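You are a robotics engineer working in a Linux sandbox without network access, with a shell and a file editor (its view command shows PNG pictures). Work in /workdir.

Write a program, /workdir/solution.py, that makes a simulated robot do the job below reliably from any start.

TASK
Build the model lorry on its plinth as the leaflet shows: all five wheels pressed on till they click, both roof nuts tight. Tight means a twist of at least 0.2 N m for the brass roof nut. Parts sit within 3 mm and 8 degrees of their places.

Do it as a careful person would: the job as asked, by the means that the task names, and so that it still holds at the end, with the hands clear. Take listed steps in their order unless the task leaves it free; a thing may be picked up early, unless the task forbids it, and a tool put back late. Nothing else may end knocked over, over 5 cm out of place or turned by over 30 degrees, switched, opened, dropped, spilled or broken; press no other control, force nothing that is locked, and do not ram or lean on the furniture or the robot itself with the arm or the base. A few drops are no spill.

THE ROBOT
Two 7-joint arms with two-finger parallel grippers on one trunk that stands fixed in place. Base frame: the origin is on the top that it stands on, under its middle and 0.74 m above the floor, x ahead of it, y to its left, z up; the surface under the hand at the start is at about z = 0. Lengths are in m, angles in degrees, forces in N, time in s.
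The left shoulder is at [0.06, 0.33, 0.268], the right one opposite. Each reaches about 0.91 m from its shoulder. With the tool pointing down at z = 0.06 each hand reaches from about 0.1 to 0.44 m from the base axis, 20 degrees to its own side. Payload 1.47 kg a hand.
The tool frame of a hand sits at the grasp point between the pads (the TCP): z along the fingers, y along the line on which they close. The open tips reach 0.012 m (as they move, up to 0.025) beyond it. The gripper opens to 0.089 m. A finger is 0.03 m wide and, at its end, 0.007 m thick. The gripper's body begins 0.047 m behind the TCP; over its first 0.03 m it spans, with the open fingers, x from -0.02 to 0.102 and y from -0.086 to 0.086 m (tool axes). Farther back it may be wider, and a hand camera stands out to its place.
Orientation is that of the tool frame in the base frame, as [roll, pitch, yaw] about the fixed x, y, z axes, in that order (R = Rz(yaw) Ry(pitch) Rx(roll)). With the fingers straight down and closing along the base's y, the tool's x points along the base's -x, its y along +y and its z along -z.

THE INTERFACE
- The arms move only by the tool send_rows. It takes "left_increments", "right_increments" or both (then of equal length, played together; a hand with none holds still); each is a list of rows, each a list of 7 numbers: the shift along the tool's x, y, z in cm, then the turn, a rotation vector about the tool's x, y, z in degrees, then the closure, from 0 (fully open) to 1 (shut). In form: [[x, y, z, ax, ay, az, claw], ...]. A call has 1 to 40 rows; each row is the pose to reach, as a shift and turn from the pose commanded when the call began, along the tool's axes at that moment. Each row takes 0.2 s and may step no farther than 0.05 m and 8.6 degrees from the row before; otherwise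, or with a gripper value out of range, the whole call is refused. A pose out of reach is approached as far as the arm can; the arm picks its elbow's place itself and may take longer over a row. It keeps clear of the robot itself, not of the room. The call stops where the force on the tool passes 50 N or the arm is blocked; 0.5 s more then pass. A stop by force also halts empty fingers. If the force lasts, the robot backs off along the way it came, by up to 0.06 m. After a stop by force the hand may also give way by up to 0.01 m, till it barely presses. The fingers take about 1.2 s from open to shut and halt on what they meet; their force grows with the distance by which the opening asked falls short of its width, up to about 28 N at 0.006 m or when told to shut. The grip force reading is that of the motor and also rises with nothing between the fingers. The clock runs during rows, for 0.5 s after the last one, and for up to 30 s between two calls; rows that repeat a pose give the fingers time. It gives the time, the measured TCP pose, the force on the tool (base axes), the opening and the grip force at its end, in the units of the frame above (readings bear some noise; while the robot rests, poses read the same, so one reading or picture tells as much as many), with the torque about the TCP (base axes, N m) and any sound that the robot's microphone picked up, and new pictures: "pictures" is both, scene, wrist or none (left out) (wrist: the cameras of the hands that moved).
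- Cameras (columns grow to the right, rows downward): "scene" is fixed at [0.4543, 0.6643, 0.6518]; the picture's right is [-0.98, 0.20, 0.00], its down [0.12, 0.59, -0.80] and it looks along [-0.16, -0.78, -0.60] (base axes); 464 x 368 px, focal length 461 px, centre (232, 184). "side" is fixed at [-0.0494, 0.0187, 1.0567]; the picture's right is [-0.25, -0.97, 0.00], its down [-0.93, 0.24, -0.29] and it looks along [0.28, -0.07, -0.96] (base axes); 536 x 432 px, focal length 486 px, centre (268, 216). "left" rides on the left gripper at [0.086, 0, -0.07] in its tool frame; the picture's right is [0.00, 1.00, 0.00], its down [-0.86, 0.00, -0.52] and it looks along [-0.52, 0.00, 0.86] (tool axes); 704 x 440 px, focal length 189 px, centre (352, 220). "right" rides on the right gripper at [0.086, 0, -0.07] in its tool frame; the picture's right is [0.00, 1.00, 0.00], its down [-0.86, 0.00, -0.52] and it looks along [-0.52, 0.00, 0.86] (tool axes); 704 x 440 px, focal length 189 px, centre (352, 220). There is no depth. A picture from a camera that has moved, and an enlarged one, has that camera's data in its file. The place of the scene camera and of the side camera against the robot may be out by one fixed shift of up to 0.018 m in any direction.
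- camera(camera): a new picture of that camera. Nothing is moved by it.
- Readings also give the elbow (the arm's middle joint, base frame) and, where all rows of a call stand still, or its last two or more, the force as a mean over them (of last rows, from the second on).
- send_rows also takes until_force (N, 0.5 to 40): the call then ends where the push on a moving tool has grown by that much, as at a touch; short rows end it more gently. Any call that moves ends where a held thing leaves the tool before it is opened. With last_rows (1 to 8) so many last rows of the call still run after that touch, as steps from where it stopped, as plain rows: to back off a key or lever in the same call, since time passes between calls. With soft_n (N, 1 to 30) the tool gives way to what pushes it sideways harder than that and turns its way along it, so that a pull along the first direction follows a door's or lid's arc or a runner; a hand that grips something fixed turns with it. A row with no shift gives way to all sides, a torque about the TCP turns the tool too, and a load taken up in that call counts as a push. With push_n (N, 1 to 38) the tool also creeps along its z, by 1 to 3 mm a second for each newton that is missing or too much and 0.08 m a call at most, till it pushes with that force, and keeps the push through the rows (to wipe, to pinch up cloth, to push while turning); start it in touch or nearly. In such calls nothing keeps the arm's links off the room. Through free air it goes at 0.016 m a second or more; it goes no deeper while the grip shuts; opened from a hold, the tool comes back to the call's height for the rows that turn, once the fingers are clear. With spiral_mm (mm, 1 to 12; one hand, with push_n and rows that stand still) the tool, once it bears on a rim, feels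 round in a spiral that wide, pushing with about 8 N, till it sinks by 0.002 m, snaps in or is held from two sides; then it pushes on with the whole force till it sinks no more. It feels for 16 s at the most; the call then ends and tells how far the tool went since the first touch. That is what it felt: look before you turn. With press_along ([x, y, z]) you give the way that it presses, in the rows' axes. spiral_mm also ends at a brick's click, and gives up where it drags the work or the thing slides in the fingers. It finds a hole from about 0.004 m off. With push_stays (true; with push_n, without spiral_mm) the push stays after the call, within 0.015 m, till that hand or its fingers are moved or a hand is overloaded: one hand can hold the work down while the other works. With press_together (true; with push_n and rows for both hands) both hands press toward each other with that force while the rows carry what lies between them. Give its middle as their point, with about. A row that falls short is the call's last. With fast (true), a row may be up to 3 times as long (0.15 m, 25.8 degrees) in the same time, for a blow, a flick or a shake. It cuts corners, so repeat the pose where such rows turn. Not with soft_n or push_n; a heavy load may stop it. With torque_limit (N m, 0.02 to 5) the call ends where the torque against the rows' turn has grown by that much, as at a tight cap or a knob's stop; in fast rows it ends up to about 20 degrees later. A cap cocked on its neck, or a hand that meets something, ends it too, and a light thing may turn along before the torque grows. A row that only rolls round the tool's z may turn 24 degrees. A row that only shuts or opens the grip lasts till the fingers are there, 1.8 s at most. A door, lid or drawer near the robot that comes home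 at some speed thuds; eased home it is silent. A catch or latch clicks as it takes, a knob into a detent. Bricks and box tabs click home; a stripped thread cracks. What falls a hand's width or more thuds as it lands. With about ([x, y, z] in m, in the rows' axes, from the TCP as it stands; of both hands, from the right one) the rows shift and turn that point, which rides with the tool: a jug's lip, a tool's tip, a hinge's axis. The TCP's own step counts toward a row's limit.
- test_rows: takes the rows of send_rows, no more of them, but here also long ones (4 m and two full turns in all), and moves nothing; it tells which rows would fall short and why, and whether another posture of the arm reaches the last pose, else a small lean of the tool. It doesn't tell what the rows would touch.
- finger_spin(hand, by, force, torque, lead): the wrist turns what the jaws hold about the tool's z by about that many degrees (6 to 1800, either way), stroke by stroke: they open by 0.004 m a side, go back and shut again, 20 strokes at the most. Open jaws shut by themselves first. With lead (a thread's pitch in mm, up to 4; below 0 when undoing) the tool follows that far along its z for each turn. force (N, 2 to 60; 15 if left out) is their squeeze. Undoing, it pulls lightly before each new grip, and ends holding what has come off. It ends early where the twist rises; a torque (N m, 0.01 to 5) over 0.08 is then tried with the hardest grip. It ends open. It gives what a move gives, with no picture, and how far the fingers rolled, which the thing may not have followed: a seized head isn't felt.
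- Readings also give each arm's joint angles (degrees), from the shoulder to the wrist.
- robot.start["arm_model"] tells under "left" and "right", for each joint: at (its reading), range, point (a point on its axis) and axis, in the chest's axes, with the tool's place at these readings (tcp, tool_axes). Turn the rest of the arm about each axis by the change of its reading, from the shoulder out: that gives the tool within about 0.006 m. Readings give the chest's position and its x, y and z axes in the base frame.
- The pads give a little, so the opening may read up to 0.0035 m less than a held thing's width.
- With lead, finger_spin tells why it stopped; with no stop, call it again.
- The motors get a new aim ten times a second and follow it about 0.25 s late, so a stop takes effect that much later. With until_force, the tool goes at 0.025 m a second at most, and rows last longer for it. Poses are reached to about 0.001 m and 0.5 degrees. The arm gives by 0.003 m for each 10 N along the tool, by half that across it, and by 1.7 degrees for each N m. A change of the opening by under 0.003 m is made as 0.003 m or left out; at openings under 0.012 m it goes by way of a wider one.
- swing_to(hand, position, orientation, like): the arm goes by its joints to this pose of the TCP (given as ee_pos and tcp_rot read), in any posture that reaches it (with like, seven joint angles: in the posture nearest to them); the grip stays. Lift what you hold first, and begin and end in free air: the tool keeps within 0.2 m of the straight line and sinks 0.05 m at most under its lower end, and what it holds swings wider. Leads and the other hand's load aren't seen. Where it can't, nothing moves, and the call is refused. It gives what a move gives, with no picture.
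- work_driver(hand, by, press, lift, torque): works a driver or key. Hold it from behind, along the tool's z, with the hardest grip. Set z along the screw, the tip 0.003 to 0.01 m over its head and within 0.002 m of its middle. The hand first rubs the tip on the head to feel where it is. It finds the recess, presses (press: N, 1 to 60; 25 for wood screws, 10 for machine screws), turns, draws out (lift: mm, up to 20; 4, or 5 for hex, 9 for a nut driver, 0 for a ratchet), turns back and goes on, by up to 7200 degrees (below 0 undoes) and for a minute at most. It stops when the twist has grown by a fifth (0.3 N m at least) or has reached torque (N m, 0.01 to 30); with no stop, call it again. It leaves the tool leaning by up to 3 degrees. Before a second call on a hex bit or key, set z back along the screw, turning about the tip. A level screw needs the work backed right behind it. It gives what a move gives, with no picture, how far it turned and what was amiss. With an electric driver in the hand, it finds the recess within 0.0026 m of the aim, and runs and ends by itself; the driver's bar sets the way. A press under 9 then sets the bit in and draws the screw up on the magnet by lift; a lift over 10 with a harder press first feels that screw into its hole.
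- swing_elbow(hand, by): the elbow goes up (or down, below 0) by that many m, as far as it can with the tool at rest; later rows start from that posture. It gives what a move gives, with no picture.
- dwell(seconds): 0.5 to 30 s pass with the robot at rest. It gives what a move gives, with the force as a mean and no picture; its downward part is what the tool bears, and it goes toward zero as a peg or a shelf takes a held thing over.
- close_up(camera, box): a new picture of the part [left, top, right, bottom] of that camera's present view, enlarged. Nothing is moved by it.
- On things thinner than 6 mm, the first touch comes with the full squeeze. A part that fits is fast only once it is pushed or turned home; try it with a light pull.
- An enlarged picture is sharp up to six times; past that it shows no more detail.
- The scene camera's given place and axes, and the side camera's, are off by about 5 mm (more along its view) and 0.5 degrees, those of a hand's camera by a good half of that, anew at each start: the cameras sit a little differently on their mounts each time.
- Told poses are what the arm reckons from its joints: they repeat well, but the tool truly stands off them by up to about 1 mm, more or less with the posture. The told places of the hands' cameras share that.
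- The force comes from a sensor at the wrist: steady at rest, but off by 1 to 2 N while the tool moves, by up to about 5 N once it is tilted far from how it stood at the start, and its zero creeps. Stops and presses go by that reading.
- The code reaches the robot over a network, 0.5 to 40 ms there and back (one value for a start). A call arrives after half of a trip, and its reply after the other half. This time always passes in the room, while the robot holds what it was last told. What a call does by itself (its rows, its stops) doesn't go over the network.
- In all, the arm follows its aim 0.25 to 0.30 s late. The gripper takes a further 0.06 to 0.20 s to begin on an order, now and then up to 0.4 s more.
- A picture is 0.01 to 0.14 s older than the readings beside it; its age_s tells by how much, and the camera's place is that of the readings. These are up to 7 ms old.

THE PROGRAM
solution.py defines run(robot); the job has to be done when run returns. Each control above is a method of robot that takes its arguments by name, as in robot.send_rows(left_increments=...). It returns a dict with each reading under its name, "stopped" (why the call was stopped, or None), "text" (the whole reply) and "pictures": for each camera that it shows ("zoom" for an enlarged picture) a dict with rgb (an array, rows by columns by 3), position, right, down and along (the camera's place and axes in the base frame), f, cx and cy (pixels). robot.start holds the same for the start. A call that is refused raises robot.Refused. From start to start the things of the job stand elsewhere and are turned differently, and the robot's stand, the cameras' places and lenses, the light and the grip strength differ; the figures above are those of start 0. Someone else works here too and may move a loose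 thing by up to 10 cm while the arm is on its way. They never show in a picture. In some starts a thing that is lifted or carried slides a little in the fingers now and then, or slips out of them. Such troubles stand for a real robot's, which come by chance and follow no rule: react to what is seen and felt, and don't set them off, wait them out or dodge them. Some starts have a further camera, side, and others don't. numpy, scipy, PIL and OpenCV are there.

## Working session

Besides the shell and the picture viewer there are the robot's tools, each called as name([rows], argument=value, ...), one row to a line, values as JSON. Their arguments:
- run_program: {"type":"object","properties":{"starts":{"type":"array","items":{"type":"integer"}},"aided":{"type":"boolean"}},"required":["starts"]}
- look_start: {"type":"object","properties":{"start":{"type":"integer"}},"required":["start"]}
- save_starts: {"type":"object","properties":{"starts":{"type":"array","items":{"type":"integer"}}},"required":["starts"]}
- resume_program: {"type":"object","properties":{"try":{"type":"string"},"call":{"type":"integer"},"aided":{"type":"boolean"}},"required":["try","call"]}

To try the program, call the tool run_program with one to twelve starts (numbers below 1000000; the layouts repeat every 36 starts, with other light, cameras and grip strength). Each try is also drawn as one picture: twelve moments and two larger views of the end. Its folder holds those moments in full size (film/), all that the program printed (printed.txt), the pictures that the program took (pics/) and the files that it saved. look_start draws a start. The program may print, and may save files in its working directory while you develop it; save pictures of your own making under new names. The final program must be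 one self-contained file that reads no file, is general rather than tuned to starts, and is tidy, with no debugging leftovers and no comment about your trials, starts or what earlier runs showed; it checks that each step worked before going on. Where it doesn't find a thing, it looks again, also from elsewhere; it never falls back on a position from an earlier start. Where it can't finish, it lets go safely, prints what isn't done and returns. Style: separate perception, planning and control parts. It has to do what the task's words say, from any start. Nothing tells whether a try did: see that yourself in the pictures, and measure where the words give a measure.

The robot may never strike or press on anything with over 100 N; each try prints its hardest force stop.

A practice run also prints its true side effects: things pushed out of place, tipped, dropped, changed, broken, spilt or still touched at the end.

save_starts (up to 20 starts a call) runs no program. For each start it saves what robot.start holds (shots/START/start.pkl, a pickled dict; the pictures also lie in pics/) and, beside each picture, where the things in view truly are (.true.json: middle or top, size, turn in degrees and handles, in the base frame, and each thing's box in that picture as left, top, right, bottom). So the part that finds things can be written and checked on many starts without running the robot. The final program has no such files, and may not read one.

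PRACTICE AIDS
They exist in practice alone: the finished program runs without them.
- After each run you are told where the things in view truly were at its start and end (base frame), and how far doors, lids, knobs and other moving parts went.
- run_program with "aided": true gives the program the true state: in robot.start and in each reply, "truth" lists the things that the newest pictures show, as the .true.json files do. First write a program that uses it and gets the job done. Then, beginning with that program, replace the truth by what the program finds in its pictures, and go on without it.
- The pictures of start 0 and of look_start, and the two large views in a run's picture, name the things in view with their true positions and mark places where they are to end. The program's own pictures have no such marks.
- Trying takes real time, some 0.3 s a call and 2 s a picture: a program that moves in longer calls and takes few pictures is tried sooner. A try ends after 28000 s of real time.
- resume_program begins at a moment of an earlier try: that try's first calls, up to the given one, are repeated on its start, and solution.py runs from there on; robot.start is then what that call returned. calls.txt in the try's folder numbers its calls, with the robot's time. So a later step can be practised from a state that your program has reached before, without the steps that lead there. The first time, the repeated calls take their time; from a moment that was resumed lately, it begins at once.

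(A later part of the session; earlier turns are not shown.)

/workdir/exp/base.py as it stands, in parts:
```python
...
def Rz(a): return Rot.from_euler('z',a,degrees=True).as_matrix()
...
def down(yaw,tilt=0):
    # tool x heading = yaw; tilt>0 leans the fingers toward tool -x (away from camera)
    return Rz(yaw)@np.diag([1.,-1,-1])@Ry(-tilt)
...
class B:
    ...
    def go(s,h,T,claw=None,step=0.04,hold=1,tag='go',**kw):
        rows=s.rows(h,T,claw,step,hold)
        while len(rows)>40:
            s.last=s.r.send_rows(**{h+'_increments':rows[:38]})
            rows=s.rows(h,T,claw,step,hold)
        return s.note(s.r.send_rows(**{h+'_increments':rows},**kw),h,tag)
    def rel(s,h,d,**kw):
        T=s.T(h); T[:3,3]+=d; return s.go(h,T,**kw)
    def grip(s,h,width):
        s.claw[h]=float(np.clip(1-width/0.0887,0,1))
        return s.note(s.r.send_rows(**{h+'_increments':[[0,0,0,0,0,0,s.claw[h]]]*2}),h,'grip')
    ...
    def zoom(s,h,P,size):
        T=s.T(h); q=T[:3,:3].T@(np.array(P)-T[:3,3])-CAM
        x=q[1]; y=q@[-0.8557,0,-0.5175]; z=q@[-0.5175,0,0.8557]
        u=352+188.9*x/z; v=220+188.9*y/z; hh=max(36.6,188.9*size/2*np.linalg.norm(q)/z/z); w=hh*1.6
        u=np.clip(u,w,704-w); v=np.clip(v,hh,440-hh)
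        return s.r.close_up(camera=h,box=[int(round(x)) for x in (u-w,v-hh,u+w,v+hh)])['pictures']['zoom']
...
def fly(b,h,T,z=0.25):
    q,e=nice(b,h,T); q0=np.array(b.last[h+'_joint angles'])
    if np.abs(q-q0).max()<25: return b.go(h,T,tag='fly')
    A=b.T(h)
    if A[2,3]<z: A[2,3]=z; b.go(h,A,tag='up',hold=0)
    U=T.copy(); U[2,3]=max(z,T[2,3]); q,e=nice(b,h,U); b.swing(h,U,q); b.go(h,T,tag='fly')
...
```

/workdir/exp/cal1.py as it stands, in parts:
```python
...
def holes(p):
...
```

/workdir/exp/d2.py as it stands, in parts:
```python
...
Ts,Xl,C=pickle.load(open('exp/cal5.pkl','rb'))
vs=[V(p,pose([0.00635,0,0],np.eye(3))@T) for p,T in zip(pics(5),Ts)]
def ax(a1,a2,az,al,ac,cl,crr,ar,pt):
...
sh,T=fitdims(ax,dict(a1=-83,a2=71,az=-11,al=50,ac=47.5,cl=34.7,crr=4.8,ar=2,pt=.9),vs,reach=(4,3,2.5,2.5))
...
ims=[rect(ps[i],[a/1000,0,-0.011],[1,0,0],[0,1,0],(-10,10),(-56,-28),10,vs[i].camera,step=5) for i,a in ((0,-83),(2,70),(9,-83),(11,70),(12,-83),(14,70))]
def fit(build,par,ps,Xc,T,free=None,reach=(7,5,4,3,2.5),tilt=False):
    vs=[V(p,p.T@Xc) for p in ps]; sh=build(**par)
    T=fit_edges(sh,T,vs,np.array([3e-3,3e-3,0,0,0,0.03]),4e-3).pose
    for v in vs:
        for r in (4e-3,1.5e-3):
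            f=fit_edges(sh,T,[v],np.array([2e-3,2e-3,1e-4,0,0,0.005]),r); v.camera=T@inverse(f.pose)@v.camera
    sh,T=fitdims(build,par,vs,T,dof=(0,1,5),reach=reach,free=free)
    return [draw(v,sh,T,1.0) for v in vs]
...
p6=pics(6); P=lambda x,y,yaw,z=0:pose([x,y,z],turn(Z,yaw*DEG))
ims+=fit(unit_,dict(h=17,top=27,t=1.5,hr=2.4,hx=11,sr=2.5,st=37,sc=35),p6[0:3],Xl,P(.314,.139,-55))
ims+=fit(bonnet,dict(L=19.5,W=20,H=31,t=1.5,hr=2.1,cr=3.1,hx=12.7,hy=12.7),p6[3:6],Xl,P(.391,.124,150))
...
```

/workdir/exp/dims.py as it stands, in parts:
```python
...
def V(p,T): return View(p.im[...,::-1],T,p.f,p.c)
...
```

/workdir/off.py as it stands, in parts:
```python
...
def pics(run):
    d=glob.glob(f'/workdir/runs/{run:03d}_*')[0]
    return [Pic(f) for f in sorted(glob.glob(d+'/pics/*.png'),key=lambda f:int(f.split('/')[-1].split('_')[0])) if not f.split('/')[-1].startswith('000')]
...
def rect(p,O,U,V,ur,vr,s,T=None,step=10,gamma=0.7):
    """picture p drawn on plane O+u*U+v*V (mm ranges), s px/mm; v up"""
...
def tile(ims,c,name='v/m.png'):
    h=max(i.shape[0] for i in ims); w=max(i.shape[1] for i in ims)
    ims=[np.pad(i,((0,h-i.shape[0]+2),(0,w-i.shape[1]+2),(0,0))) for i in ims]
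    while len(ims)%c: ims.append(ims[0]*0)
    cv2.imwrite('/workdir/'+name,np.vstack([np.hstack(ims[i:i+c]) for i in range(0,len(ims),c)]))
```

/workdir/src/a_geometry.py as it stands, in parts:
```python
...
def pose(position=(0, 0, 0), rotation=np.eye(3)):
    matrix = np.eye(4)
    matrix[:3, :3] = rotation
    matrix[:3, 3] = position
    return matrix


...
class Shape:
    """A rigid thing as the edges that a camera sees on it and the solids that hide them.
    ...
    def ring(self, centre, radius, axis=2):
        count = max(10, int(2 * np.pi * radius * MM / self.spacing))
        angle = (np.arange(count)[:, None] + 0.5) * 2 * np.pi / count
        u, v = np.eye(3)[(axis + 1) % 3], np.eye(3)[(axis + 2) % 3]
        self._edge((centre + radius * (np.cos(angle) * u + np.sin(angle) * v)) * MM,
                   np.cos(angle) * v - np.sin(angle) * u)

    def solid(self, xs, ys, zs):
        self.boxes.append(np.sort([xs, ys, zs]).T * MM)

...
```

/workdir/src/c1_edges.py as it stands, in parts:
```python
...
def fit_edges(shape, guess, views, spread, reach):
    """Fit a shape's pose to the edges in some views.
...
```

View /workdir/v/m.png

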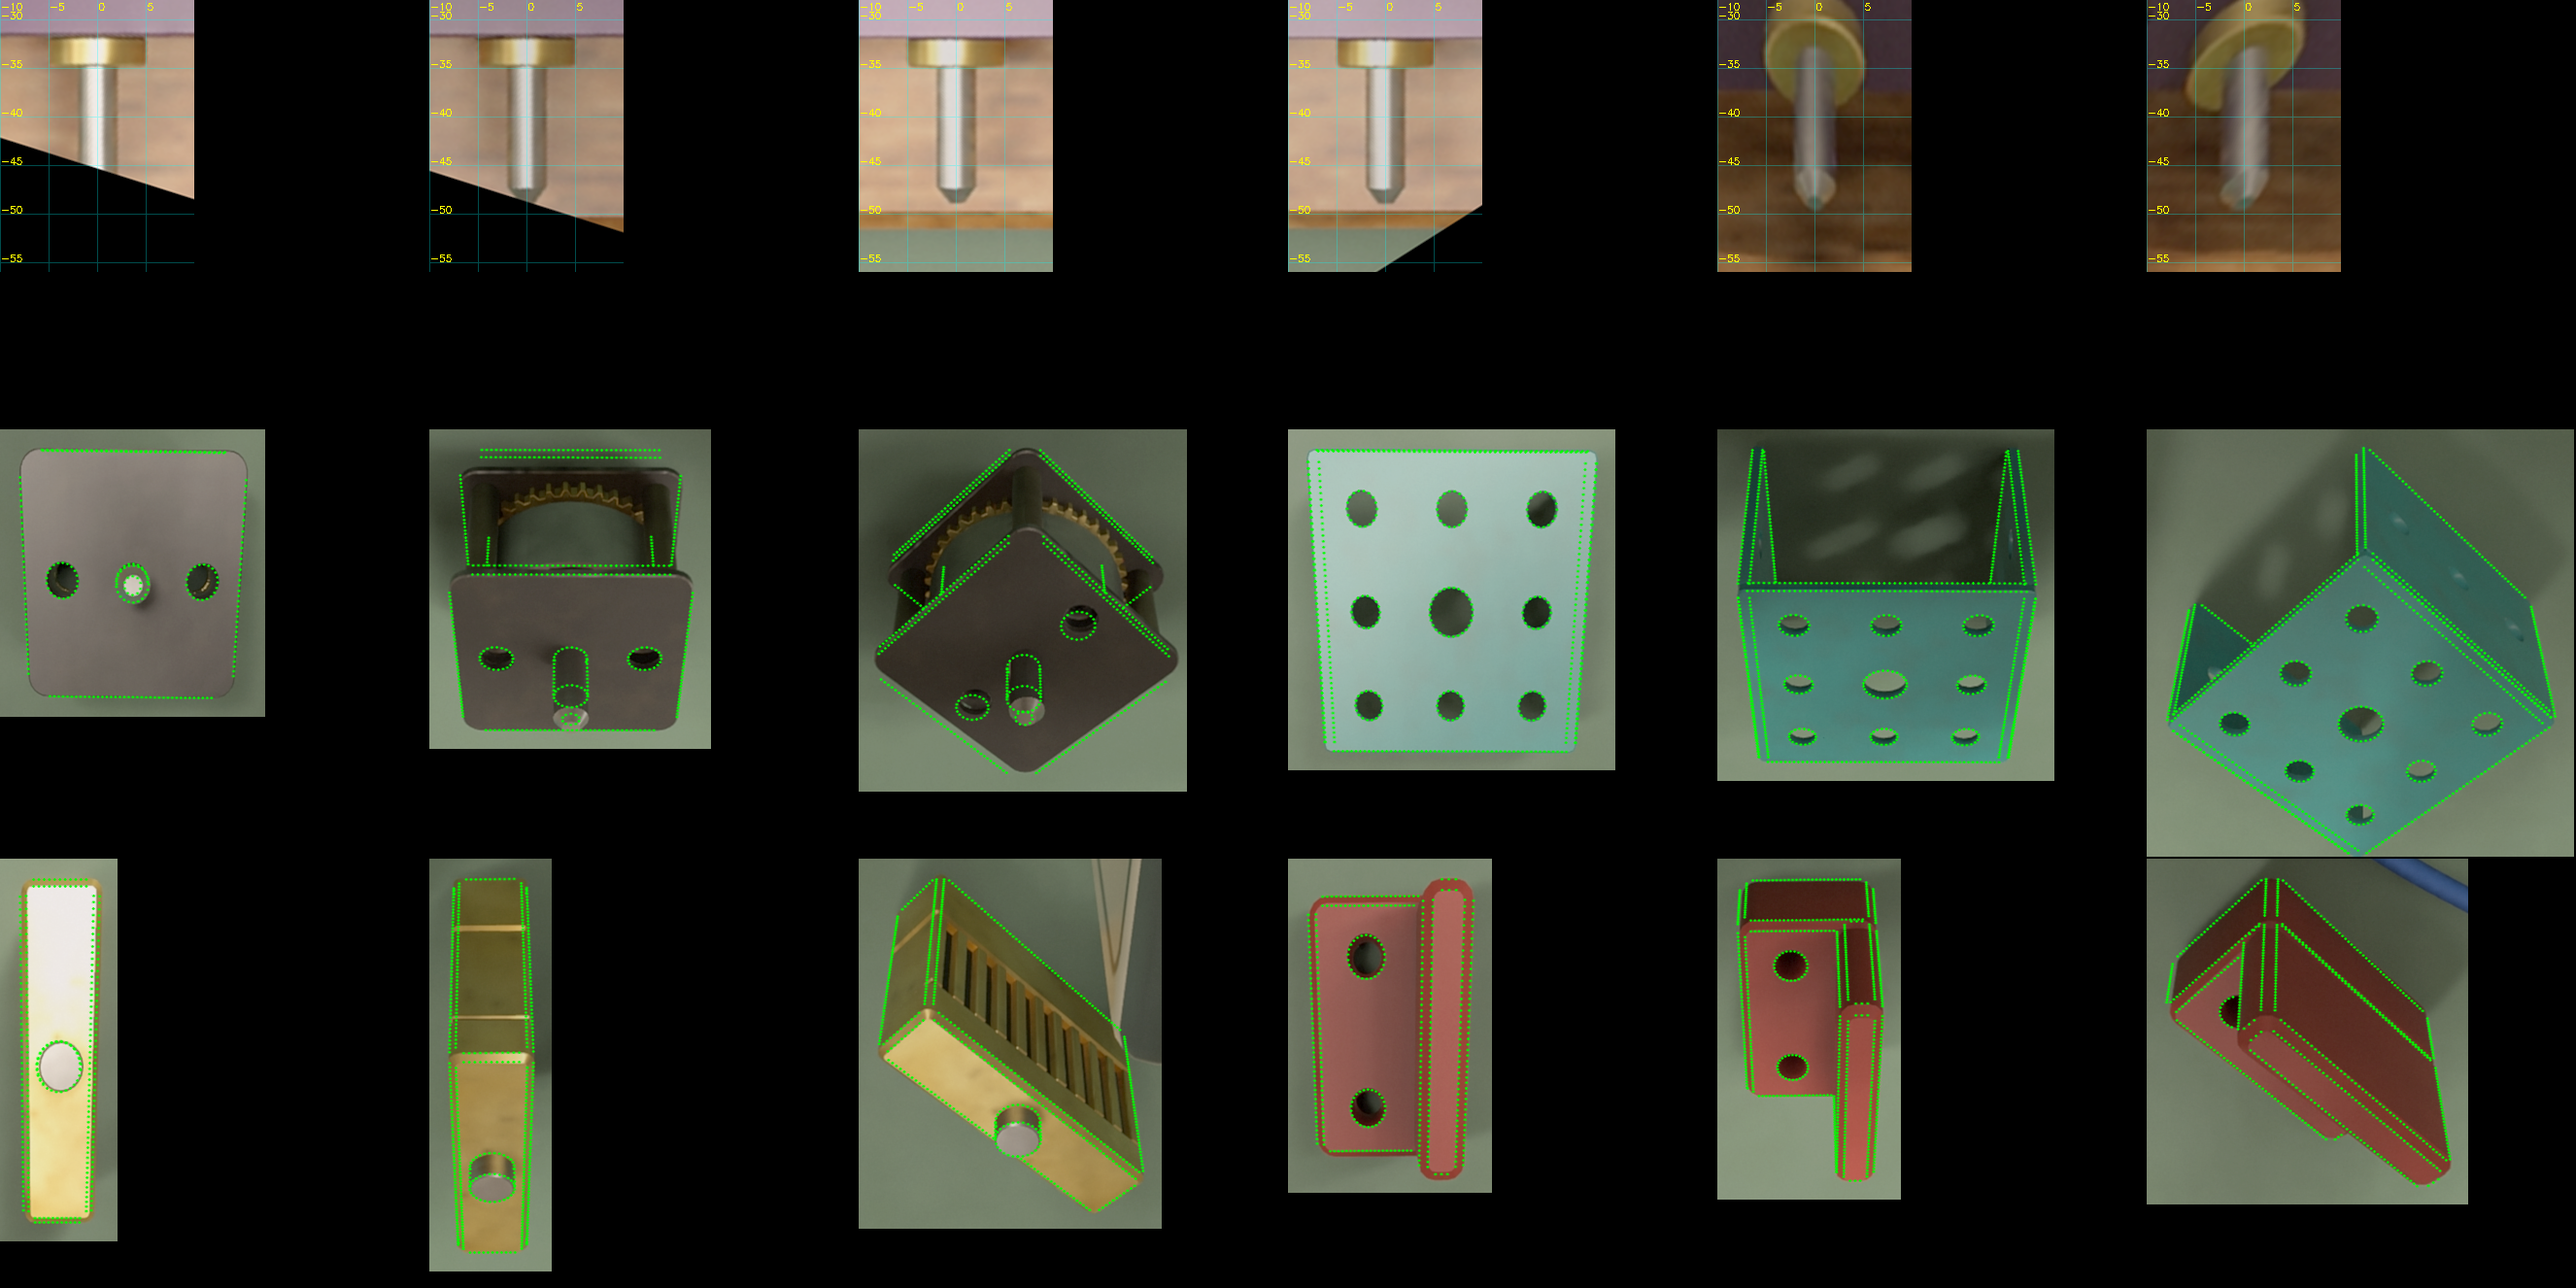

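```bash
cd /workdir; python3 - <<'EOF'
s=open('exp/d2.py').read()
head=s[:s.index('vs=[V(p,pose')]+s[s.index('def fit('):s.index('ims+=fit(unit_')]
open('exp/d3.py','w').write(head+'''
ims=[]
ims+=fit(unit_,dict(h=17,top=24,t=1.6,hr=2.4,hx=11,sr=2.5,st=37,sc=35),p6[0:3],Xl,P(.3147,.1398,-55))
def wheel(R,t,c,cy,dr,dy,hr,hy,br):
    s=Shape(0.7); s.rod((0,0,0),R,(-cy,cy),axis=1); s.rod((0,0,0),R-c,(-t,t),axis=1)
    for k in(-1,1): s.ring((0,k*dy,0),dr,1); s.ring((0,k*hy,0),hr,1); s.ring((0,k*hy,0),br,1)
    s.solid((-40,40),(-30,30),(-26,-14))
    return s
ims+=fit(wheel,dict(R=22,t=6.5,c=2.5,cy=4.5,dr=14.5,dy=6.5,hr=4.5,hy=7,br=2.3),p6[12:15],Xl,P(.1755,.0455,-95,.0255),free=('R','t','c','cy','dr','hr','hy','br'))
p7=pics(7); I=np.eye(4)
def steer(R,H,r1,r2,r3):
    s=Shape(0.7); s.rod((0,0,0),R,(0,H))
    for r in(r1,r2,r3): s.ring((0,0,H),r)
    return s
ims+=fit(steer,dict(R=13,H=9,r1=10.3,r2=6.3,r3=2.6),p6[15:16],Xl,P(.1515,-.1395,17),free=('R','r1','r2','r3'))
def roof(L,W,H,t,hr,br,bx):
    s=Shape(0.7); s.box((-L,L),(-W,W),(H-t,H))
    for k in(-1,1): s.box((-L,L),(k*W,k*(W-t)),(0,H)); s.ring((k*bx,0,H),br)
    for i in range(6):
        for j in range(4): s.ring(((i-2.5)*12.7,(j-1.5)*12.7,H),hr)
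    return s
def prefit(build,par,ps,T):
    vs=[V(p,p.T) for p in ps]
    return fit_edges(build(**par),T,vs,np.array([5e-3,5e-3,5e-3,0,0,0.03]),6e-3).pose
# right camera: calibrate on the roof
par=dict(L=38,W=28,H=10,t=1.5,hr=2.05,br=3.4,bx=26); T=P(.573,-.429,75); sh=roof(**par)
M=[fit_edges(sh,fit_edges(sh,T,[V(p,p.T)],np.array([5e-3,5e-3,3e-3,0.001,0.001,0.03]),5e-3).pose,[V(p,p.T)],np.array([5e-3,5e-3,5e-3,0.01,0.01,0.03]),1.5e-3) for p in p7[:3]]
print([(m.pose[:3,3],round(m.support,2)) for m in M])
t=np.linalg.lstsq(np.vstack([p.T[:3,:3] for p in p7[:3]]),np.concatenate([T[:3,3]-m.pose[:3,3] for m in M]),rcond=None)[0]; Xr=pose(t,np.eye(3)); print(t)
ims+=fit(roof,par,p7[0:3],Xr,T)
def bed(L,W,H,hr,m1,m2,s1,s2,sy,tx,ty,hx,ht,hw,hh):
    s=Shape(0.7); s.box((-L,L),(-W,W),(0,H)); s.box((hx-ht,hx+ht),(-hw,hw),(H,hh),trim=2)
    for x,y in((m1,0),(m2,0),(s1,sy),(s1,-sy),(s2,sy),(s2,-sy),(tx,ty),(tx,-ty)): s.ring((x,y,H),hr)
    return s
ims+=fit(bed,dict(L=51,W=28.5,H=12,hr=2.5,m1=-18,m2=18,s1=-31,s2=20,sy=23.5,tx=45,ty=13,hx=-49,ht=.8,hw=25.4,hh=50),p7[3:6],Xr,P(.443,-.483,-22),reach=(12,9,7,5,4,3,2.5))
def board(L,t,z0,z1,px,pr,pz0,pz1,hr,hz,n):
    s=Shape(0.7); s.box((-L,L),(-t,t),(z0,z1),trim=2.5)
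    for k in(-1,1):
        s.rod((k*px,0,0),pr,(pz0,pz1))
        for i in range(n):
            for j in(-.5,.5): s.ring(((i-n/2+.5)*12.7,k*t,hz+j*12.7),hr,1)
    return s
fr=('L','t','z0','z1','px','pr','pz0','pz1','hr','hz')
ims+=fit(board,dict(L=38.1,t=.8,z0=16,z1=41,px=25.4,pr=3.3,pz0=14,pz1=40,hr=2.05,hz=28.5,n=6),p7[6:9],Xr,P(.320,-.326,-97),free=fr)
ims+=fit(board,dict(L=25.4,t=.8,z0=16,z1=41,px=12.7,pr=3.3,pz0=14,pz1=40,hr=2.05,hz=28.5,n=4),p7[6:9],Xr,P(.356,-.331,-97),free=fr)[2:]
def nut(R,H,r):
    s=Shape(0.7); s.rod((0,0,0),R,(0,H)); s.ring((0,0,H),r); return s
ims+=fit(nut,dict(R=12.2,H=13,r=3.2),p7[9:11],Xr,P(.274,-.514,0))
tile([cv2.resize(i,None,fx=.8,fy=.8) for i in ims],5)
pickle.dump(Xr,open('exp/Xr.pkl','wb'))
''')
EOF
time python3 exp/d3.py
```

```text
h=16.85(0.01)  top=24.05(0.02)  t=1.61(0.03)  hr=2.49(0.02)  hx=11.05(0.02)  sr=2.50(0.01)  st=37.13(0.07)  sc=35.39(0.05) support 0.66 [0.3151 0.14   0.    ] -55.41
R=21.45(0.01)  t=6.52(0.01)  c=1.84(0.02)  cy=4.74(0.01)  dr=15.57(0.02)  hr=4.42(0.03)  hy=6.60(0.02)  br=2.77(0.03) support 0.63 [0.1762 0.046  0.0255] -94.76
R=12.96(0.01)  r1=10.22(0.01)  r2=6.44(0.02)  r3=2.76(0.02) support 0.87 [ 0.1516 -0.1387 -0.    ] 17.0
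[(array([ 0.5735, -0.4282,  0.0017]), 0.74), (array([ 0.5725, -0.428 ,  0.0015]), 0.71), (array([ 0.5737, -0.4281,  0.0015]), 0.7)]
[-0.001  -0.0009  0.0014]
L=38.16(0.01)  W=27.99(0.01)  H=9.85(0.01)  t=0.00(0.01)  hr=2.01(1.41)  br=3.42(1.41)  bx=26.02(1.41) support 0.88 [ 0.5732 -0.4291 -0.    ] 75.0
L=50.81(0.02)  W=28.41(0.01)  H=11.73(0.03)  hr=2.60(0.01)  m1=-17.73(0.06)  m2=18.30(0.06)  s1=-31.10(0.04)  s2=19.70(0.05)  sy=23.08(0.03)  tx=44.28(0.05)  ty=12.71(0.05)  hx=-49.01(0.02)  ht=0.81(0.01)  hw=25.23(0.03)  hh=49.96(0.04) support 0.71 [ 0.4425 -0.4835 -0.    ] -21.78
L=38.00(0.03)  t=0.69(0.01)  z0=15.82(0.05)  z1=41.06(0.03)  px=25.40(0.02)  pr=3.31(0.02)  pz0=16.02(0.10)  pz1=39.49(0.06)  hr=2.06(0.02)  hz=28.62(0.04) support 0.74 [ 0.3203 -0.3261 -0.    ] -96.99
L=25.32(0.03)  t=0.79(0.01)  z0=15.69(0.08)  z1=41.10(0.04)  px=12.75(0.02)  pr=3.30(0.02)  pz0=15.74(0.12)  pz1=39.31(0.06)  hr=2.21(0.03)  hz=28.21(0.05) support 0.74 [ 0.3559 -0.3307 -0.    ] -97.12
R=11.82(0.01)  H=13.31(0.03)  r=3.26(0.02) support 0.52 [ 0.2741 -0.513   0.    ] -0.0
real	0m6.805s
user	0m5.823s
sys	0m0.291s
```

View /workdir/v/m.png

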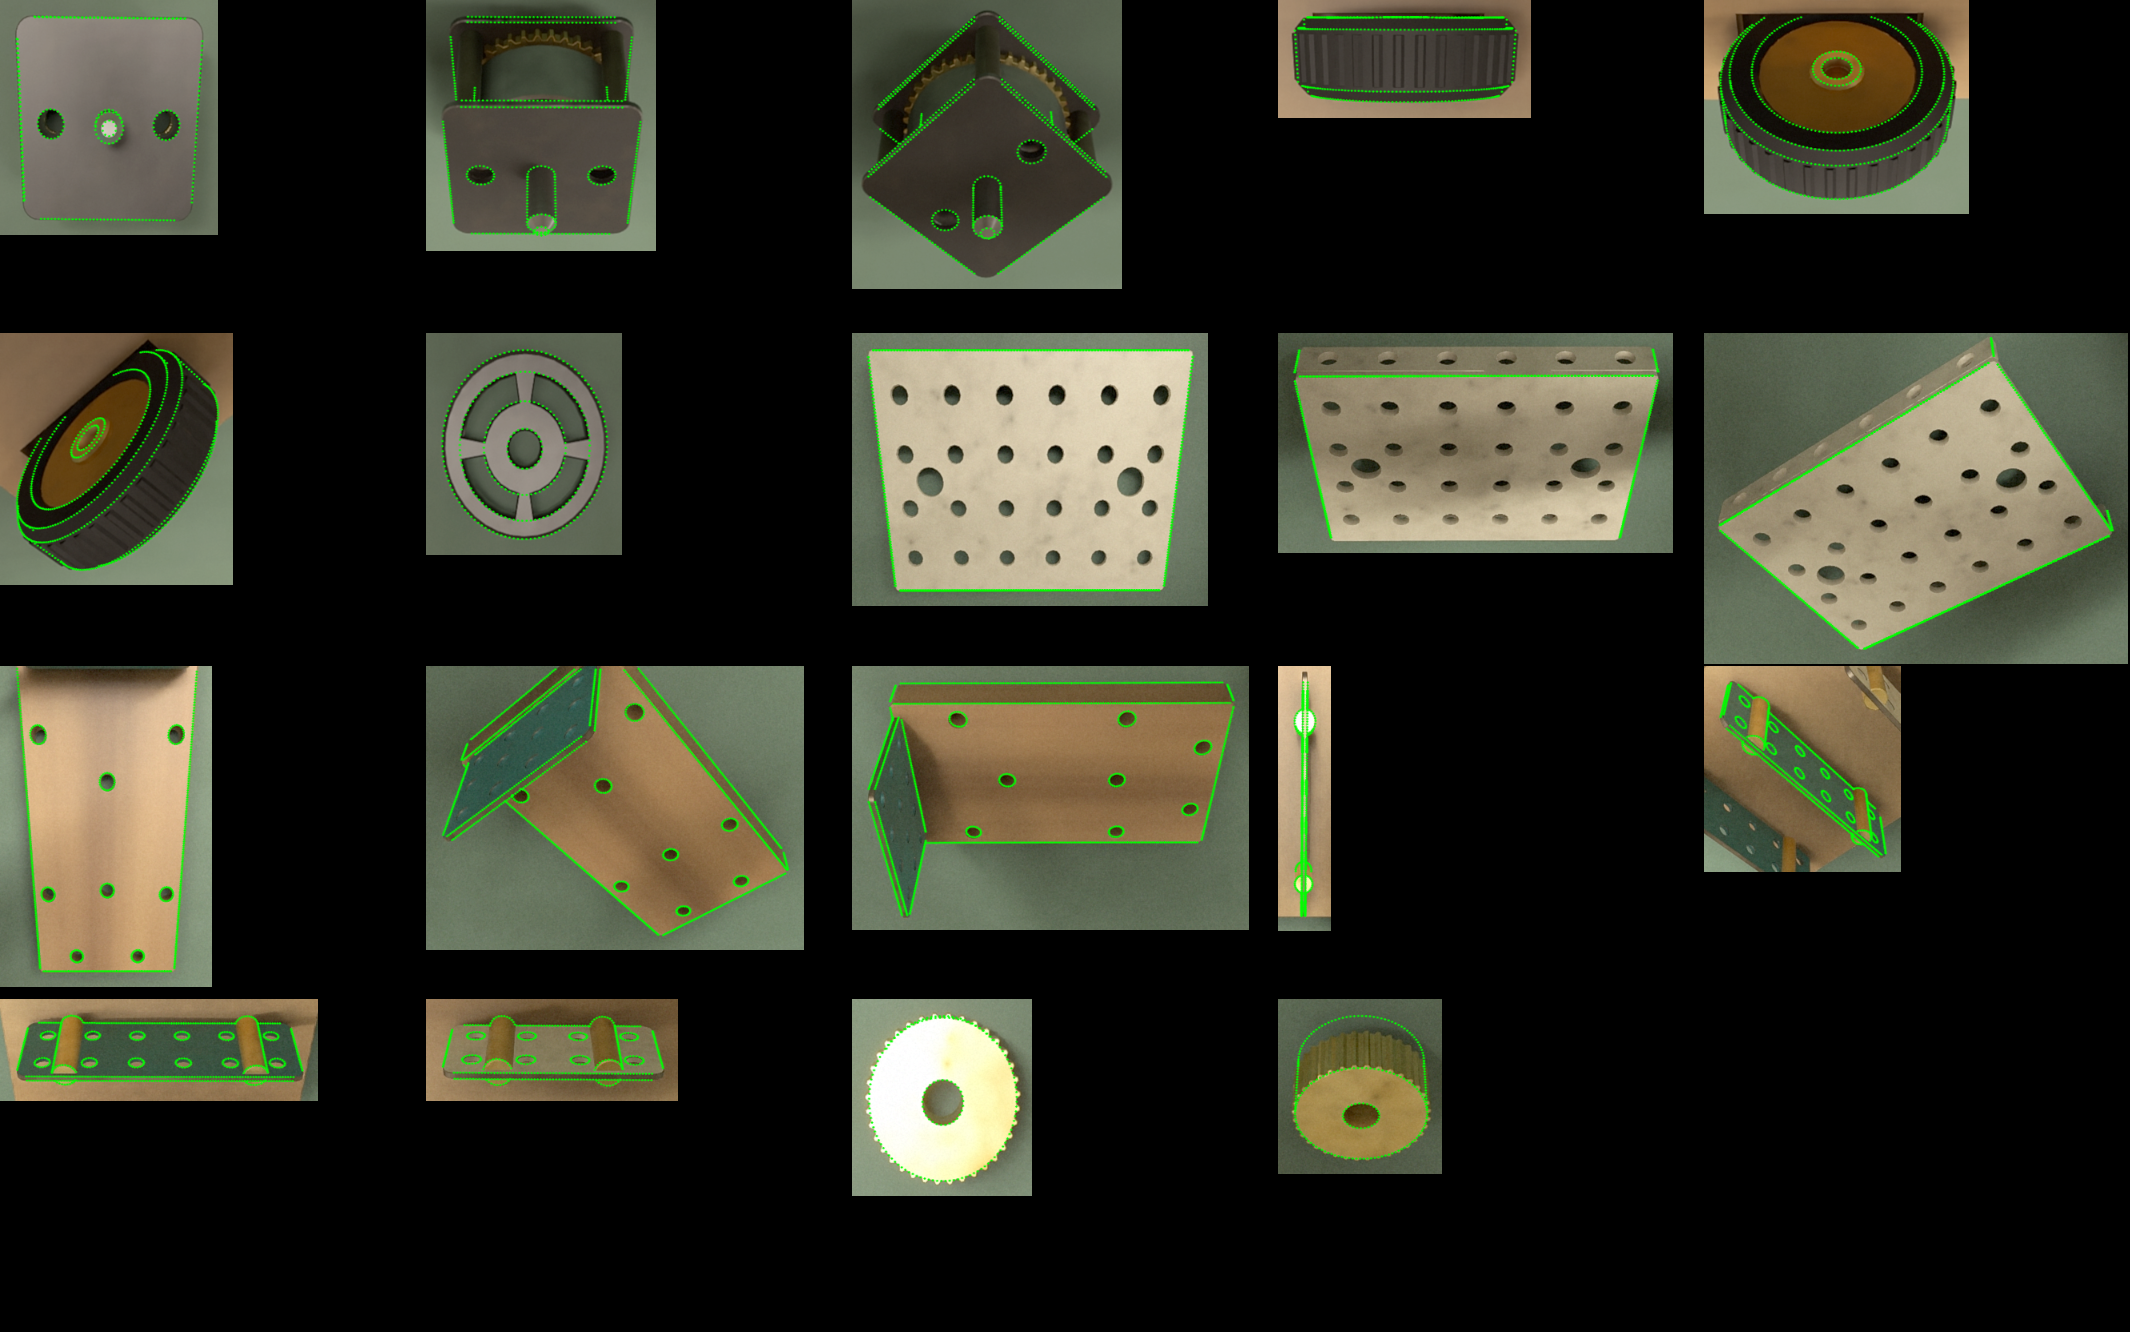

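```bash
cd /workdir
cat > exp/d4.py <<'EOF'
import sys; sys.path.insert(0,'/workdir')
from off import *
import pickle
Ts,Xl,C=pickle.load(open('exp/cal5.pkl','rb'))
ps=pics(7)[12:]
O=[0.36,-0.15,0.3]
ims=[rect(ps[i],np.array(O)+[0,dy,0],[1,0,0],[0,0,1],r,(-30,170),3.2,ps[i].T@Xl,gamma=0.5) for i,dy,r in ((6,0.012,(-110,60)),(1,0.012,(-90,90)),(4,0.012,(-90,90)))]
tile(ims,3)
s=pickle.load(open('shots/13/start.pkl','rb'))['pictures']['scene']; a=cv2.resize(s['rgb'][:260,280:,::-1],None,fx=2.5,fy=2.5,interpolation=cv2.INTER_CUBIC)
class Q(Pic):
    def __init__(q,s):
        q.im=np.ascontiguousarray(s['rgb'][...,::-1]); q.T=pose(s['position'],np.array([s['right'],s['down'],s['along']]).T); q.f=s['f']; q.c=np.array([s['cx'],s['cy']])-.5
g=lambda i,c:Q(pickle.load(open(f'shots/{i}/start.pkl','rb'))['pictures'][c])
ims=[rect(g(8,'scene'),[0,0,0],[1,0,0],[0,0,1],(-130,200),(-20,450),1.4,step=50),rect(g(10,'scene'),[0,-0.33,0],[1,0,0],[0,0,1],(-80,250),(-20,450),1.4,step=50),rect(g(19,'scene'),[0,0,0.08],[0,-1,0],[1,0,0],(-150,150),(-200,150),1.4,step=50),rect(g(15,'scene'),[0,0,0.08],[0,-1,0],[1,0,0],(-150,150),(-200,150),1.4,step=50)]
tile(ims,4,'v/m1.png')
a=cv2.imread('v/m.png'); b=cv2.imread('v/m1.png'); tile([a,b],1)
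EOF
python3 exp/d4.py
```

```text
(no output)
```

View /workdir/v/m.png

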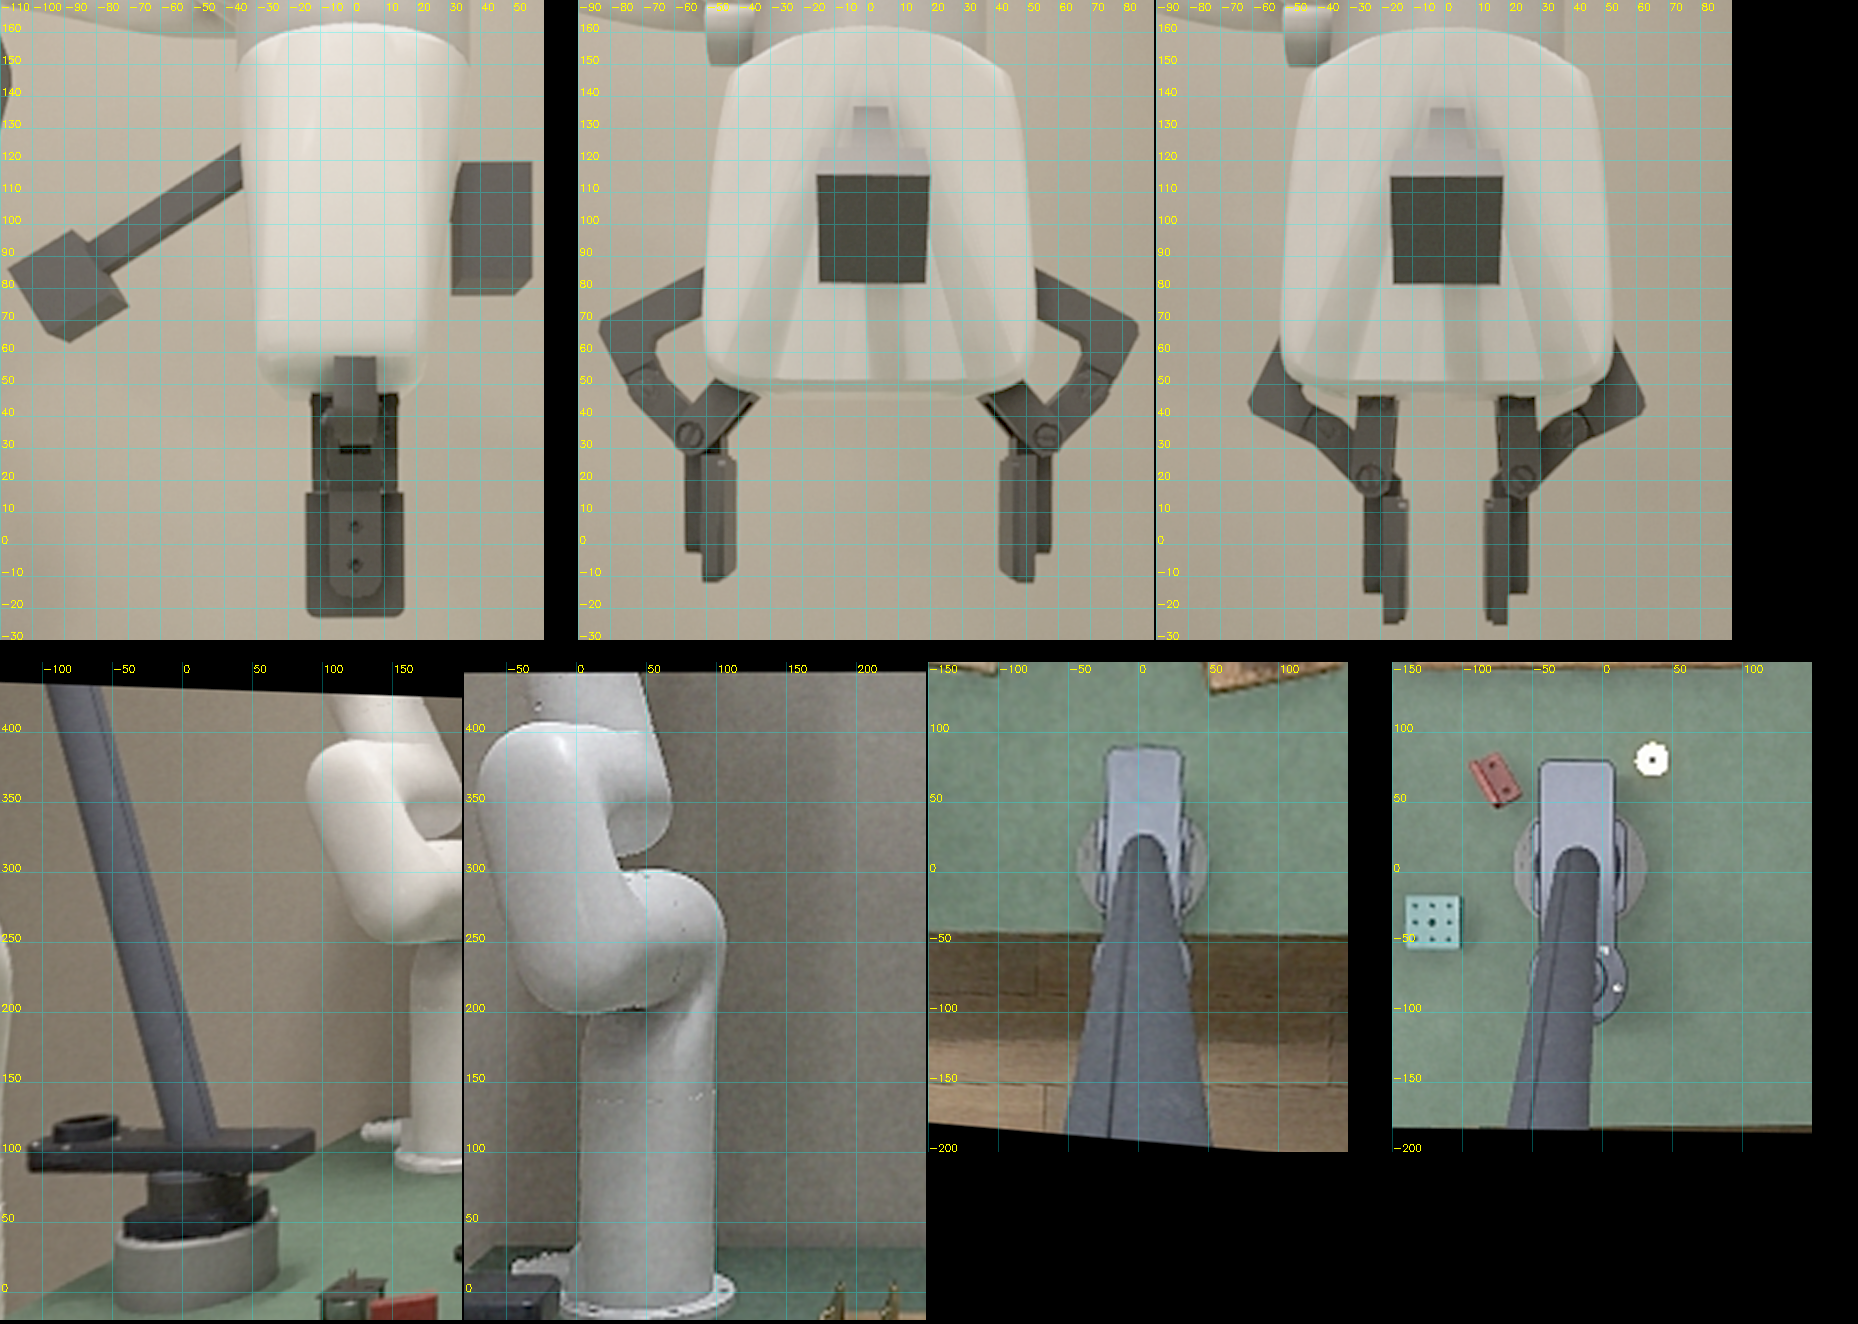

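```bash
cd /workdir
cat > exp/k0.py <<'EOF'
CH=pose([0.337,-0.117,0.056],Rz(-72))@pose([0.00538-0.00635,0.001,0],Rz(-0.43))
def tip(w): return np.sqrt(0.055**2-(w/2-0.0089)**2)-0.030
def exact(b,h,T):
    for i in range(3):
        b.go(h,T,tag='exact')
        if np.linalg.norm(b.T(h)[:3,3]-T[:3,3])<0.0003: break
def pick(b,h,T,w,clear=0.06):
    U=T.copy(); U[2,3]+=clear; fly(b,h,U); b.grip(h,w+0.012); exact(b,h,T); b.grip(h,0); b.go(h,U)
EOF
cat > exp/e4.py <<'EOF'
def run(robot):
    b=B(robot); h='left'
    W=pose([0.1762,0.046,0.0255],Rz(175.24))
    G=pose([0.009,0,tip(0.044)-0.007],down(0))
    pick(b,h,W@G,0.044)
    b.zoom(h,(b.T(h)@np.linalg.inv(G))[:3,3],0.06)
    A=lambda y: CH@pose([-0.0829,-y,-0.011],Rz(-90))@G
    U=A(0.062); U[2,3]+=0.12; fly(b,h,U); exact(b,h,A(0.060))
    b.zoom(h,(b.T(h)@np.linalg.inv(G))[:3,3],0.09)
    for y in np.arange(0.057,0.036,-0.002):
        b.go(h,A(y),hold=3,tag=f'y{y:.3f}')
        if np.linalg.norm(b.last[h+'_wrist_force'])>30: break
    b.zoom(h,(b.T(h)@np.linalg.inv(G))[:3,3],0.09)
    b.go(h,A(0.0415)); b.grip(h,0.056); b.rel(h,[0,0,0.08])
    b.zoom(h,(CH@[-0.0829,-0.04,-0.011,1])[:3],0.07)
EOF
cat exp/base.py exp/k0.py exp/e4.py > solution.py
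```

```text
(no output)
```

run_program(starts=[0])

```text
start 0: the program ran to its end; ended at 38 s after 32 calls; force stops 0; side effects: none; picture: runs/008_start0/film.png
truly, at the start (base frame, m): lorry chassis middle [0.337, -0.117, 0.067], turned -72.0 degrees; small clockwork unit middle [0.314, 0.139, 0.019], turned -55.0 degrees; teal bonnet middle [0.391, 0.124, 0.016], turned 150.0 degrees; brass radiator middle [0.444, 0.222, 0.021], turned 47.0 degrees; red cab seat middle [0.261, 0.249, 0.02], turned 74.0 degrees; cream cab roof middle [0.573, -0.429, 0.005], turned 75.0 degrees; wooden load bed middle [0.443, -0.483, 0.025], turned -22.0 degrees; teal sideboard middle [0.284, -0.322, 0.024], turned -97.0 degrees; teal sideboard middle [0.32, -0.326, 0.024], turned -97.0 degrees; cream tailboard middle [0.356, -0.331, 0.024], turned -97.0 degrees; lorry wheel middle [0.136, 0.125, 0.026], turned -95.0 degrees; lorry wheel middle [0.13, 0.049, 0.026], turned -95.0 degrees; lorry wheel middle [0.182, 0.121, 0.026], turned -95.0 degrees; lorry wheel middle [0.175, 0.045, 0.026], turned -95.0 degrees; steering wheel middle [0.151, -0.14, 0.005], turned 17.0 degrees; brass roof nut middle [0.274, -0.514, 0.007], turned -177.0 degrees
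truly, at the end (base frame, m): lorry chassis middle [0.341, -0.117, 0.067], turned -74.0 degrees; small clockwork unit middle [0.314, 0.139, 0.019], turned -55.0 degrees; teal bonnet middle [0.391, 0.124, 0.016], turned 150.0 degrees; brass radiator middle [0.444, 0.222, 0.021], turned 47.0 degrees; red cab seat middle [0.261, 0.249, 0.02], turned 74.0 degrees; cream cab roof middle [0.573, -0.429, 0.005], turned 75.0 degrees; wooden load bed middle [0.443, -0.483, 0.025], turned -22.0 degrees; teal sideboard middle [0.284, -0.322, 0.024], turned -97.0 degrees; teal sideboard middle [0.32, -0.326, 0.024], turned -97.0 degrees; cream tailboard middle [0.356, -0.331, 0.024], turned -97.0 degrees; lorry wheel middle [0.136, 0.125, 0.026], turned -95.0 degrees; lorry wheel middle [0.13, 0.05, 0.026], turned -95.0 degrees; lorry wheel middle [0.182, 0.122, 0.026], turned -95.0 degrees; lorry wheel middle [0.273, -0.051, 0.045], turned -76.0 degrees; steering wheel middle [0.151, -0.14, 0.005], turned 17.0 degrees; brass roof nut middle [0.274, -0.514, 0.007], turned -177.0 degrees
, -0.2] M [-0.01, 0.03, 0.0] w 0.0436 27.3 []
up left t 13.1 [0.1661, 0.0469, 0.2494] [179.9, -0.1, 175.0] F [0.0, -0.1, -0.4] M [0.01, 0.0, 0.0] w 0.0436 26.8 []
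swing left t 14.4 [0.2452, -0.0585, 0.2498] [-179.9, 0.1, -162.6] F [0.0, 0.1, -0.4] M [-0.02, 0.01, -0.01] w 0.0436 27.3 []
fly left t 15.6 [0.2439, -0.0575, 0.1817] [-179.9, 0.1, -162.1] F [-0.2, 0.0, 0.0] M [-0.01, -0.02, 0.0] w 0.0436 26.2 []
exact left t 17.1 [0.2462, -0.0573, 0.0613] [179.7, 0.0, -162.6] F [0.0, -0.1, -0.1] M [0.01, 0.01, 0.0] w 0.0436 27.3 []
exact left t 18.1 [0.2475, -0.0576, 0.0614] [-179.8, -0.3, -162.6] F [-0.1, 0.0, -0.1] M [0.0, -0.01, 0.01] w 0.0436 26.8 []
exact left t 19.1 [0.2475, -0.0577, 0.0613] [179.7, 0.0, -162.1] F [-0.1, 0.1, 0.0] M [-0.02, 0.0, 0.0] w 0.0436 26.7 []
y0.057 left t 20.5 [0.2496, -0.0567, 0.062] [-179.6, 0.1, -162.6] F [-0.1, -0.1, -0.4] M [0.01, 0.0, 0.0] w 0.0436 26.7 []
y0.055 left t 21.9 [0.2508, -0.056, 0.0607] [179.7, -0.1, -162.6] F [0.0, -0.1, -0.2] M [0.01, 0.0, 0.0] w 0.0436 27.3 []
y0.053 left t 23.2 [0.2548, -0.0556, 0.061] [-179.7, 0.0, -162.2] F [0.3, 0.2, -0.8] M [0.04, 0.01, 0.0] w 0.0436 27.1 []
y0.051 left t 24.6 [0.2546, -0.055, 0.0611] [179.9, 0.2, -162.3] F [-0.1, -1.5, -2.7] M [-0.02, 0.05, -0.02] w 0.0436 27.3 []
y0.049 left t 26.0 [0.257, -0.0538, 0.0611] [179.8, 0.1, -162.7] F [-1.5, 0.7, -2.3] M [0.01, 0.07, 0.01] w 0.0436 27.4 []
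y0.047 left t 27.4 [0.2595, -0.0533, 0.062] [-179.9, -0.2, -162.2] F [-1.7, 1.3, -2.7] M [0.04, 0.06, 0.02] w 0.0436 27.3 []
y0.045 left t 28.9 [0.2612, -0.0532, 0.061] [-179.9, -0.3, -162.6] F [-1.8, 1.4, -2.5] M [0.03, 0.07, 0.03] w 0.0436 26.5 []
y0.043 left t 30.3 [0.2628, -0.0529, 0.0612] [179.8, 0.3, -162.5] F [-1.6, 1.2, -3.0] M [0.04, 0.05, 0.02] w 0.0436 27.2 []
y0.041 left t 31.7 [0.2647, -0.0518, 0.062] [-179.8, -0.1, -162.5] F [-1.4, 1.8, -2.9] M [0.02, 0.05, 0.03] w 0.0436 26.8 []
y0.039 left t 33.1 [0.2671, -0.0512, 0.0611] [179.7, 0.1, -162.0] F [-1.4, 0.9, -2.7] M [0.02, 0.04, 0.02] w 0.0436 26.7 []
y0.037 left t 34.4 [0.2689, -0.0499, 0.0609] [-179.9, -0.2, -162.5] F [-1.8, 1.1, -2.7] M [0.05, 0.02, 0.02] w 0.0436 27.0 []
go left t 35.4 [0.2652, -0.0533, 0.062] [-179.8, -0.2, -162.5] F [0.8, -1.0, -3.6] M [-0.03, 0.03, -0.01] w 0.0436 27.0 []
grip left t 36.8 [0.2647, -0.0531, 0.0625] [180.0, 0.5, -162.5] F [-0.1, 0.1, 0.1] M [-0.02, 0.0, 0.0] w 0.0563 0.0 []
go left t 38.2 [0.2647, -0.0526, 0.1434] [-179.9, 0.1, -162.6] F [0.0, 0.0, 0.2] M [0.0, 0.0, 0.0] w 0.0563 0.1 []
```

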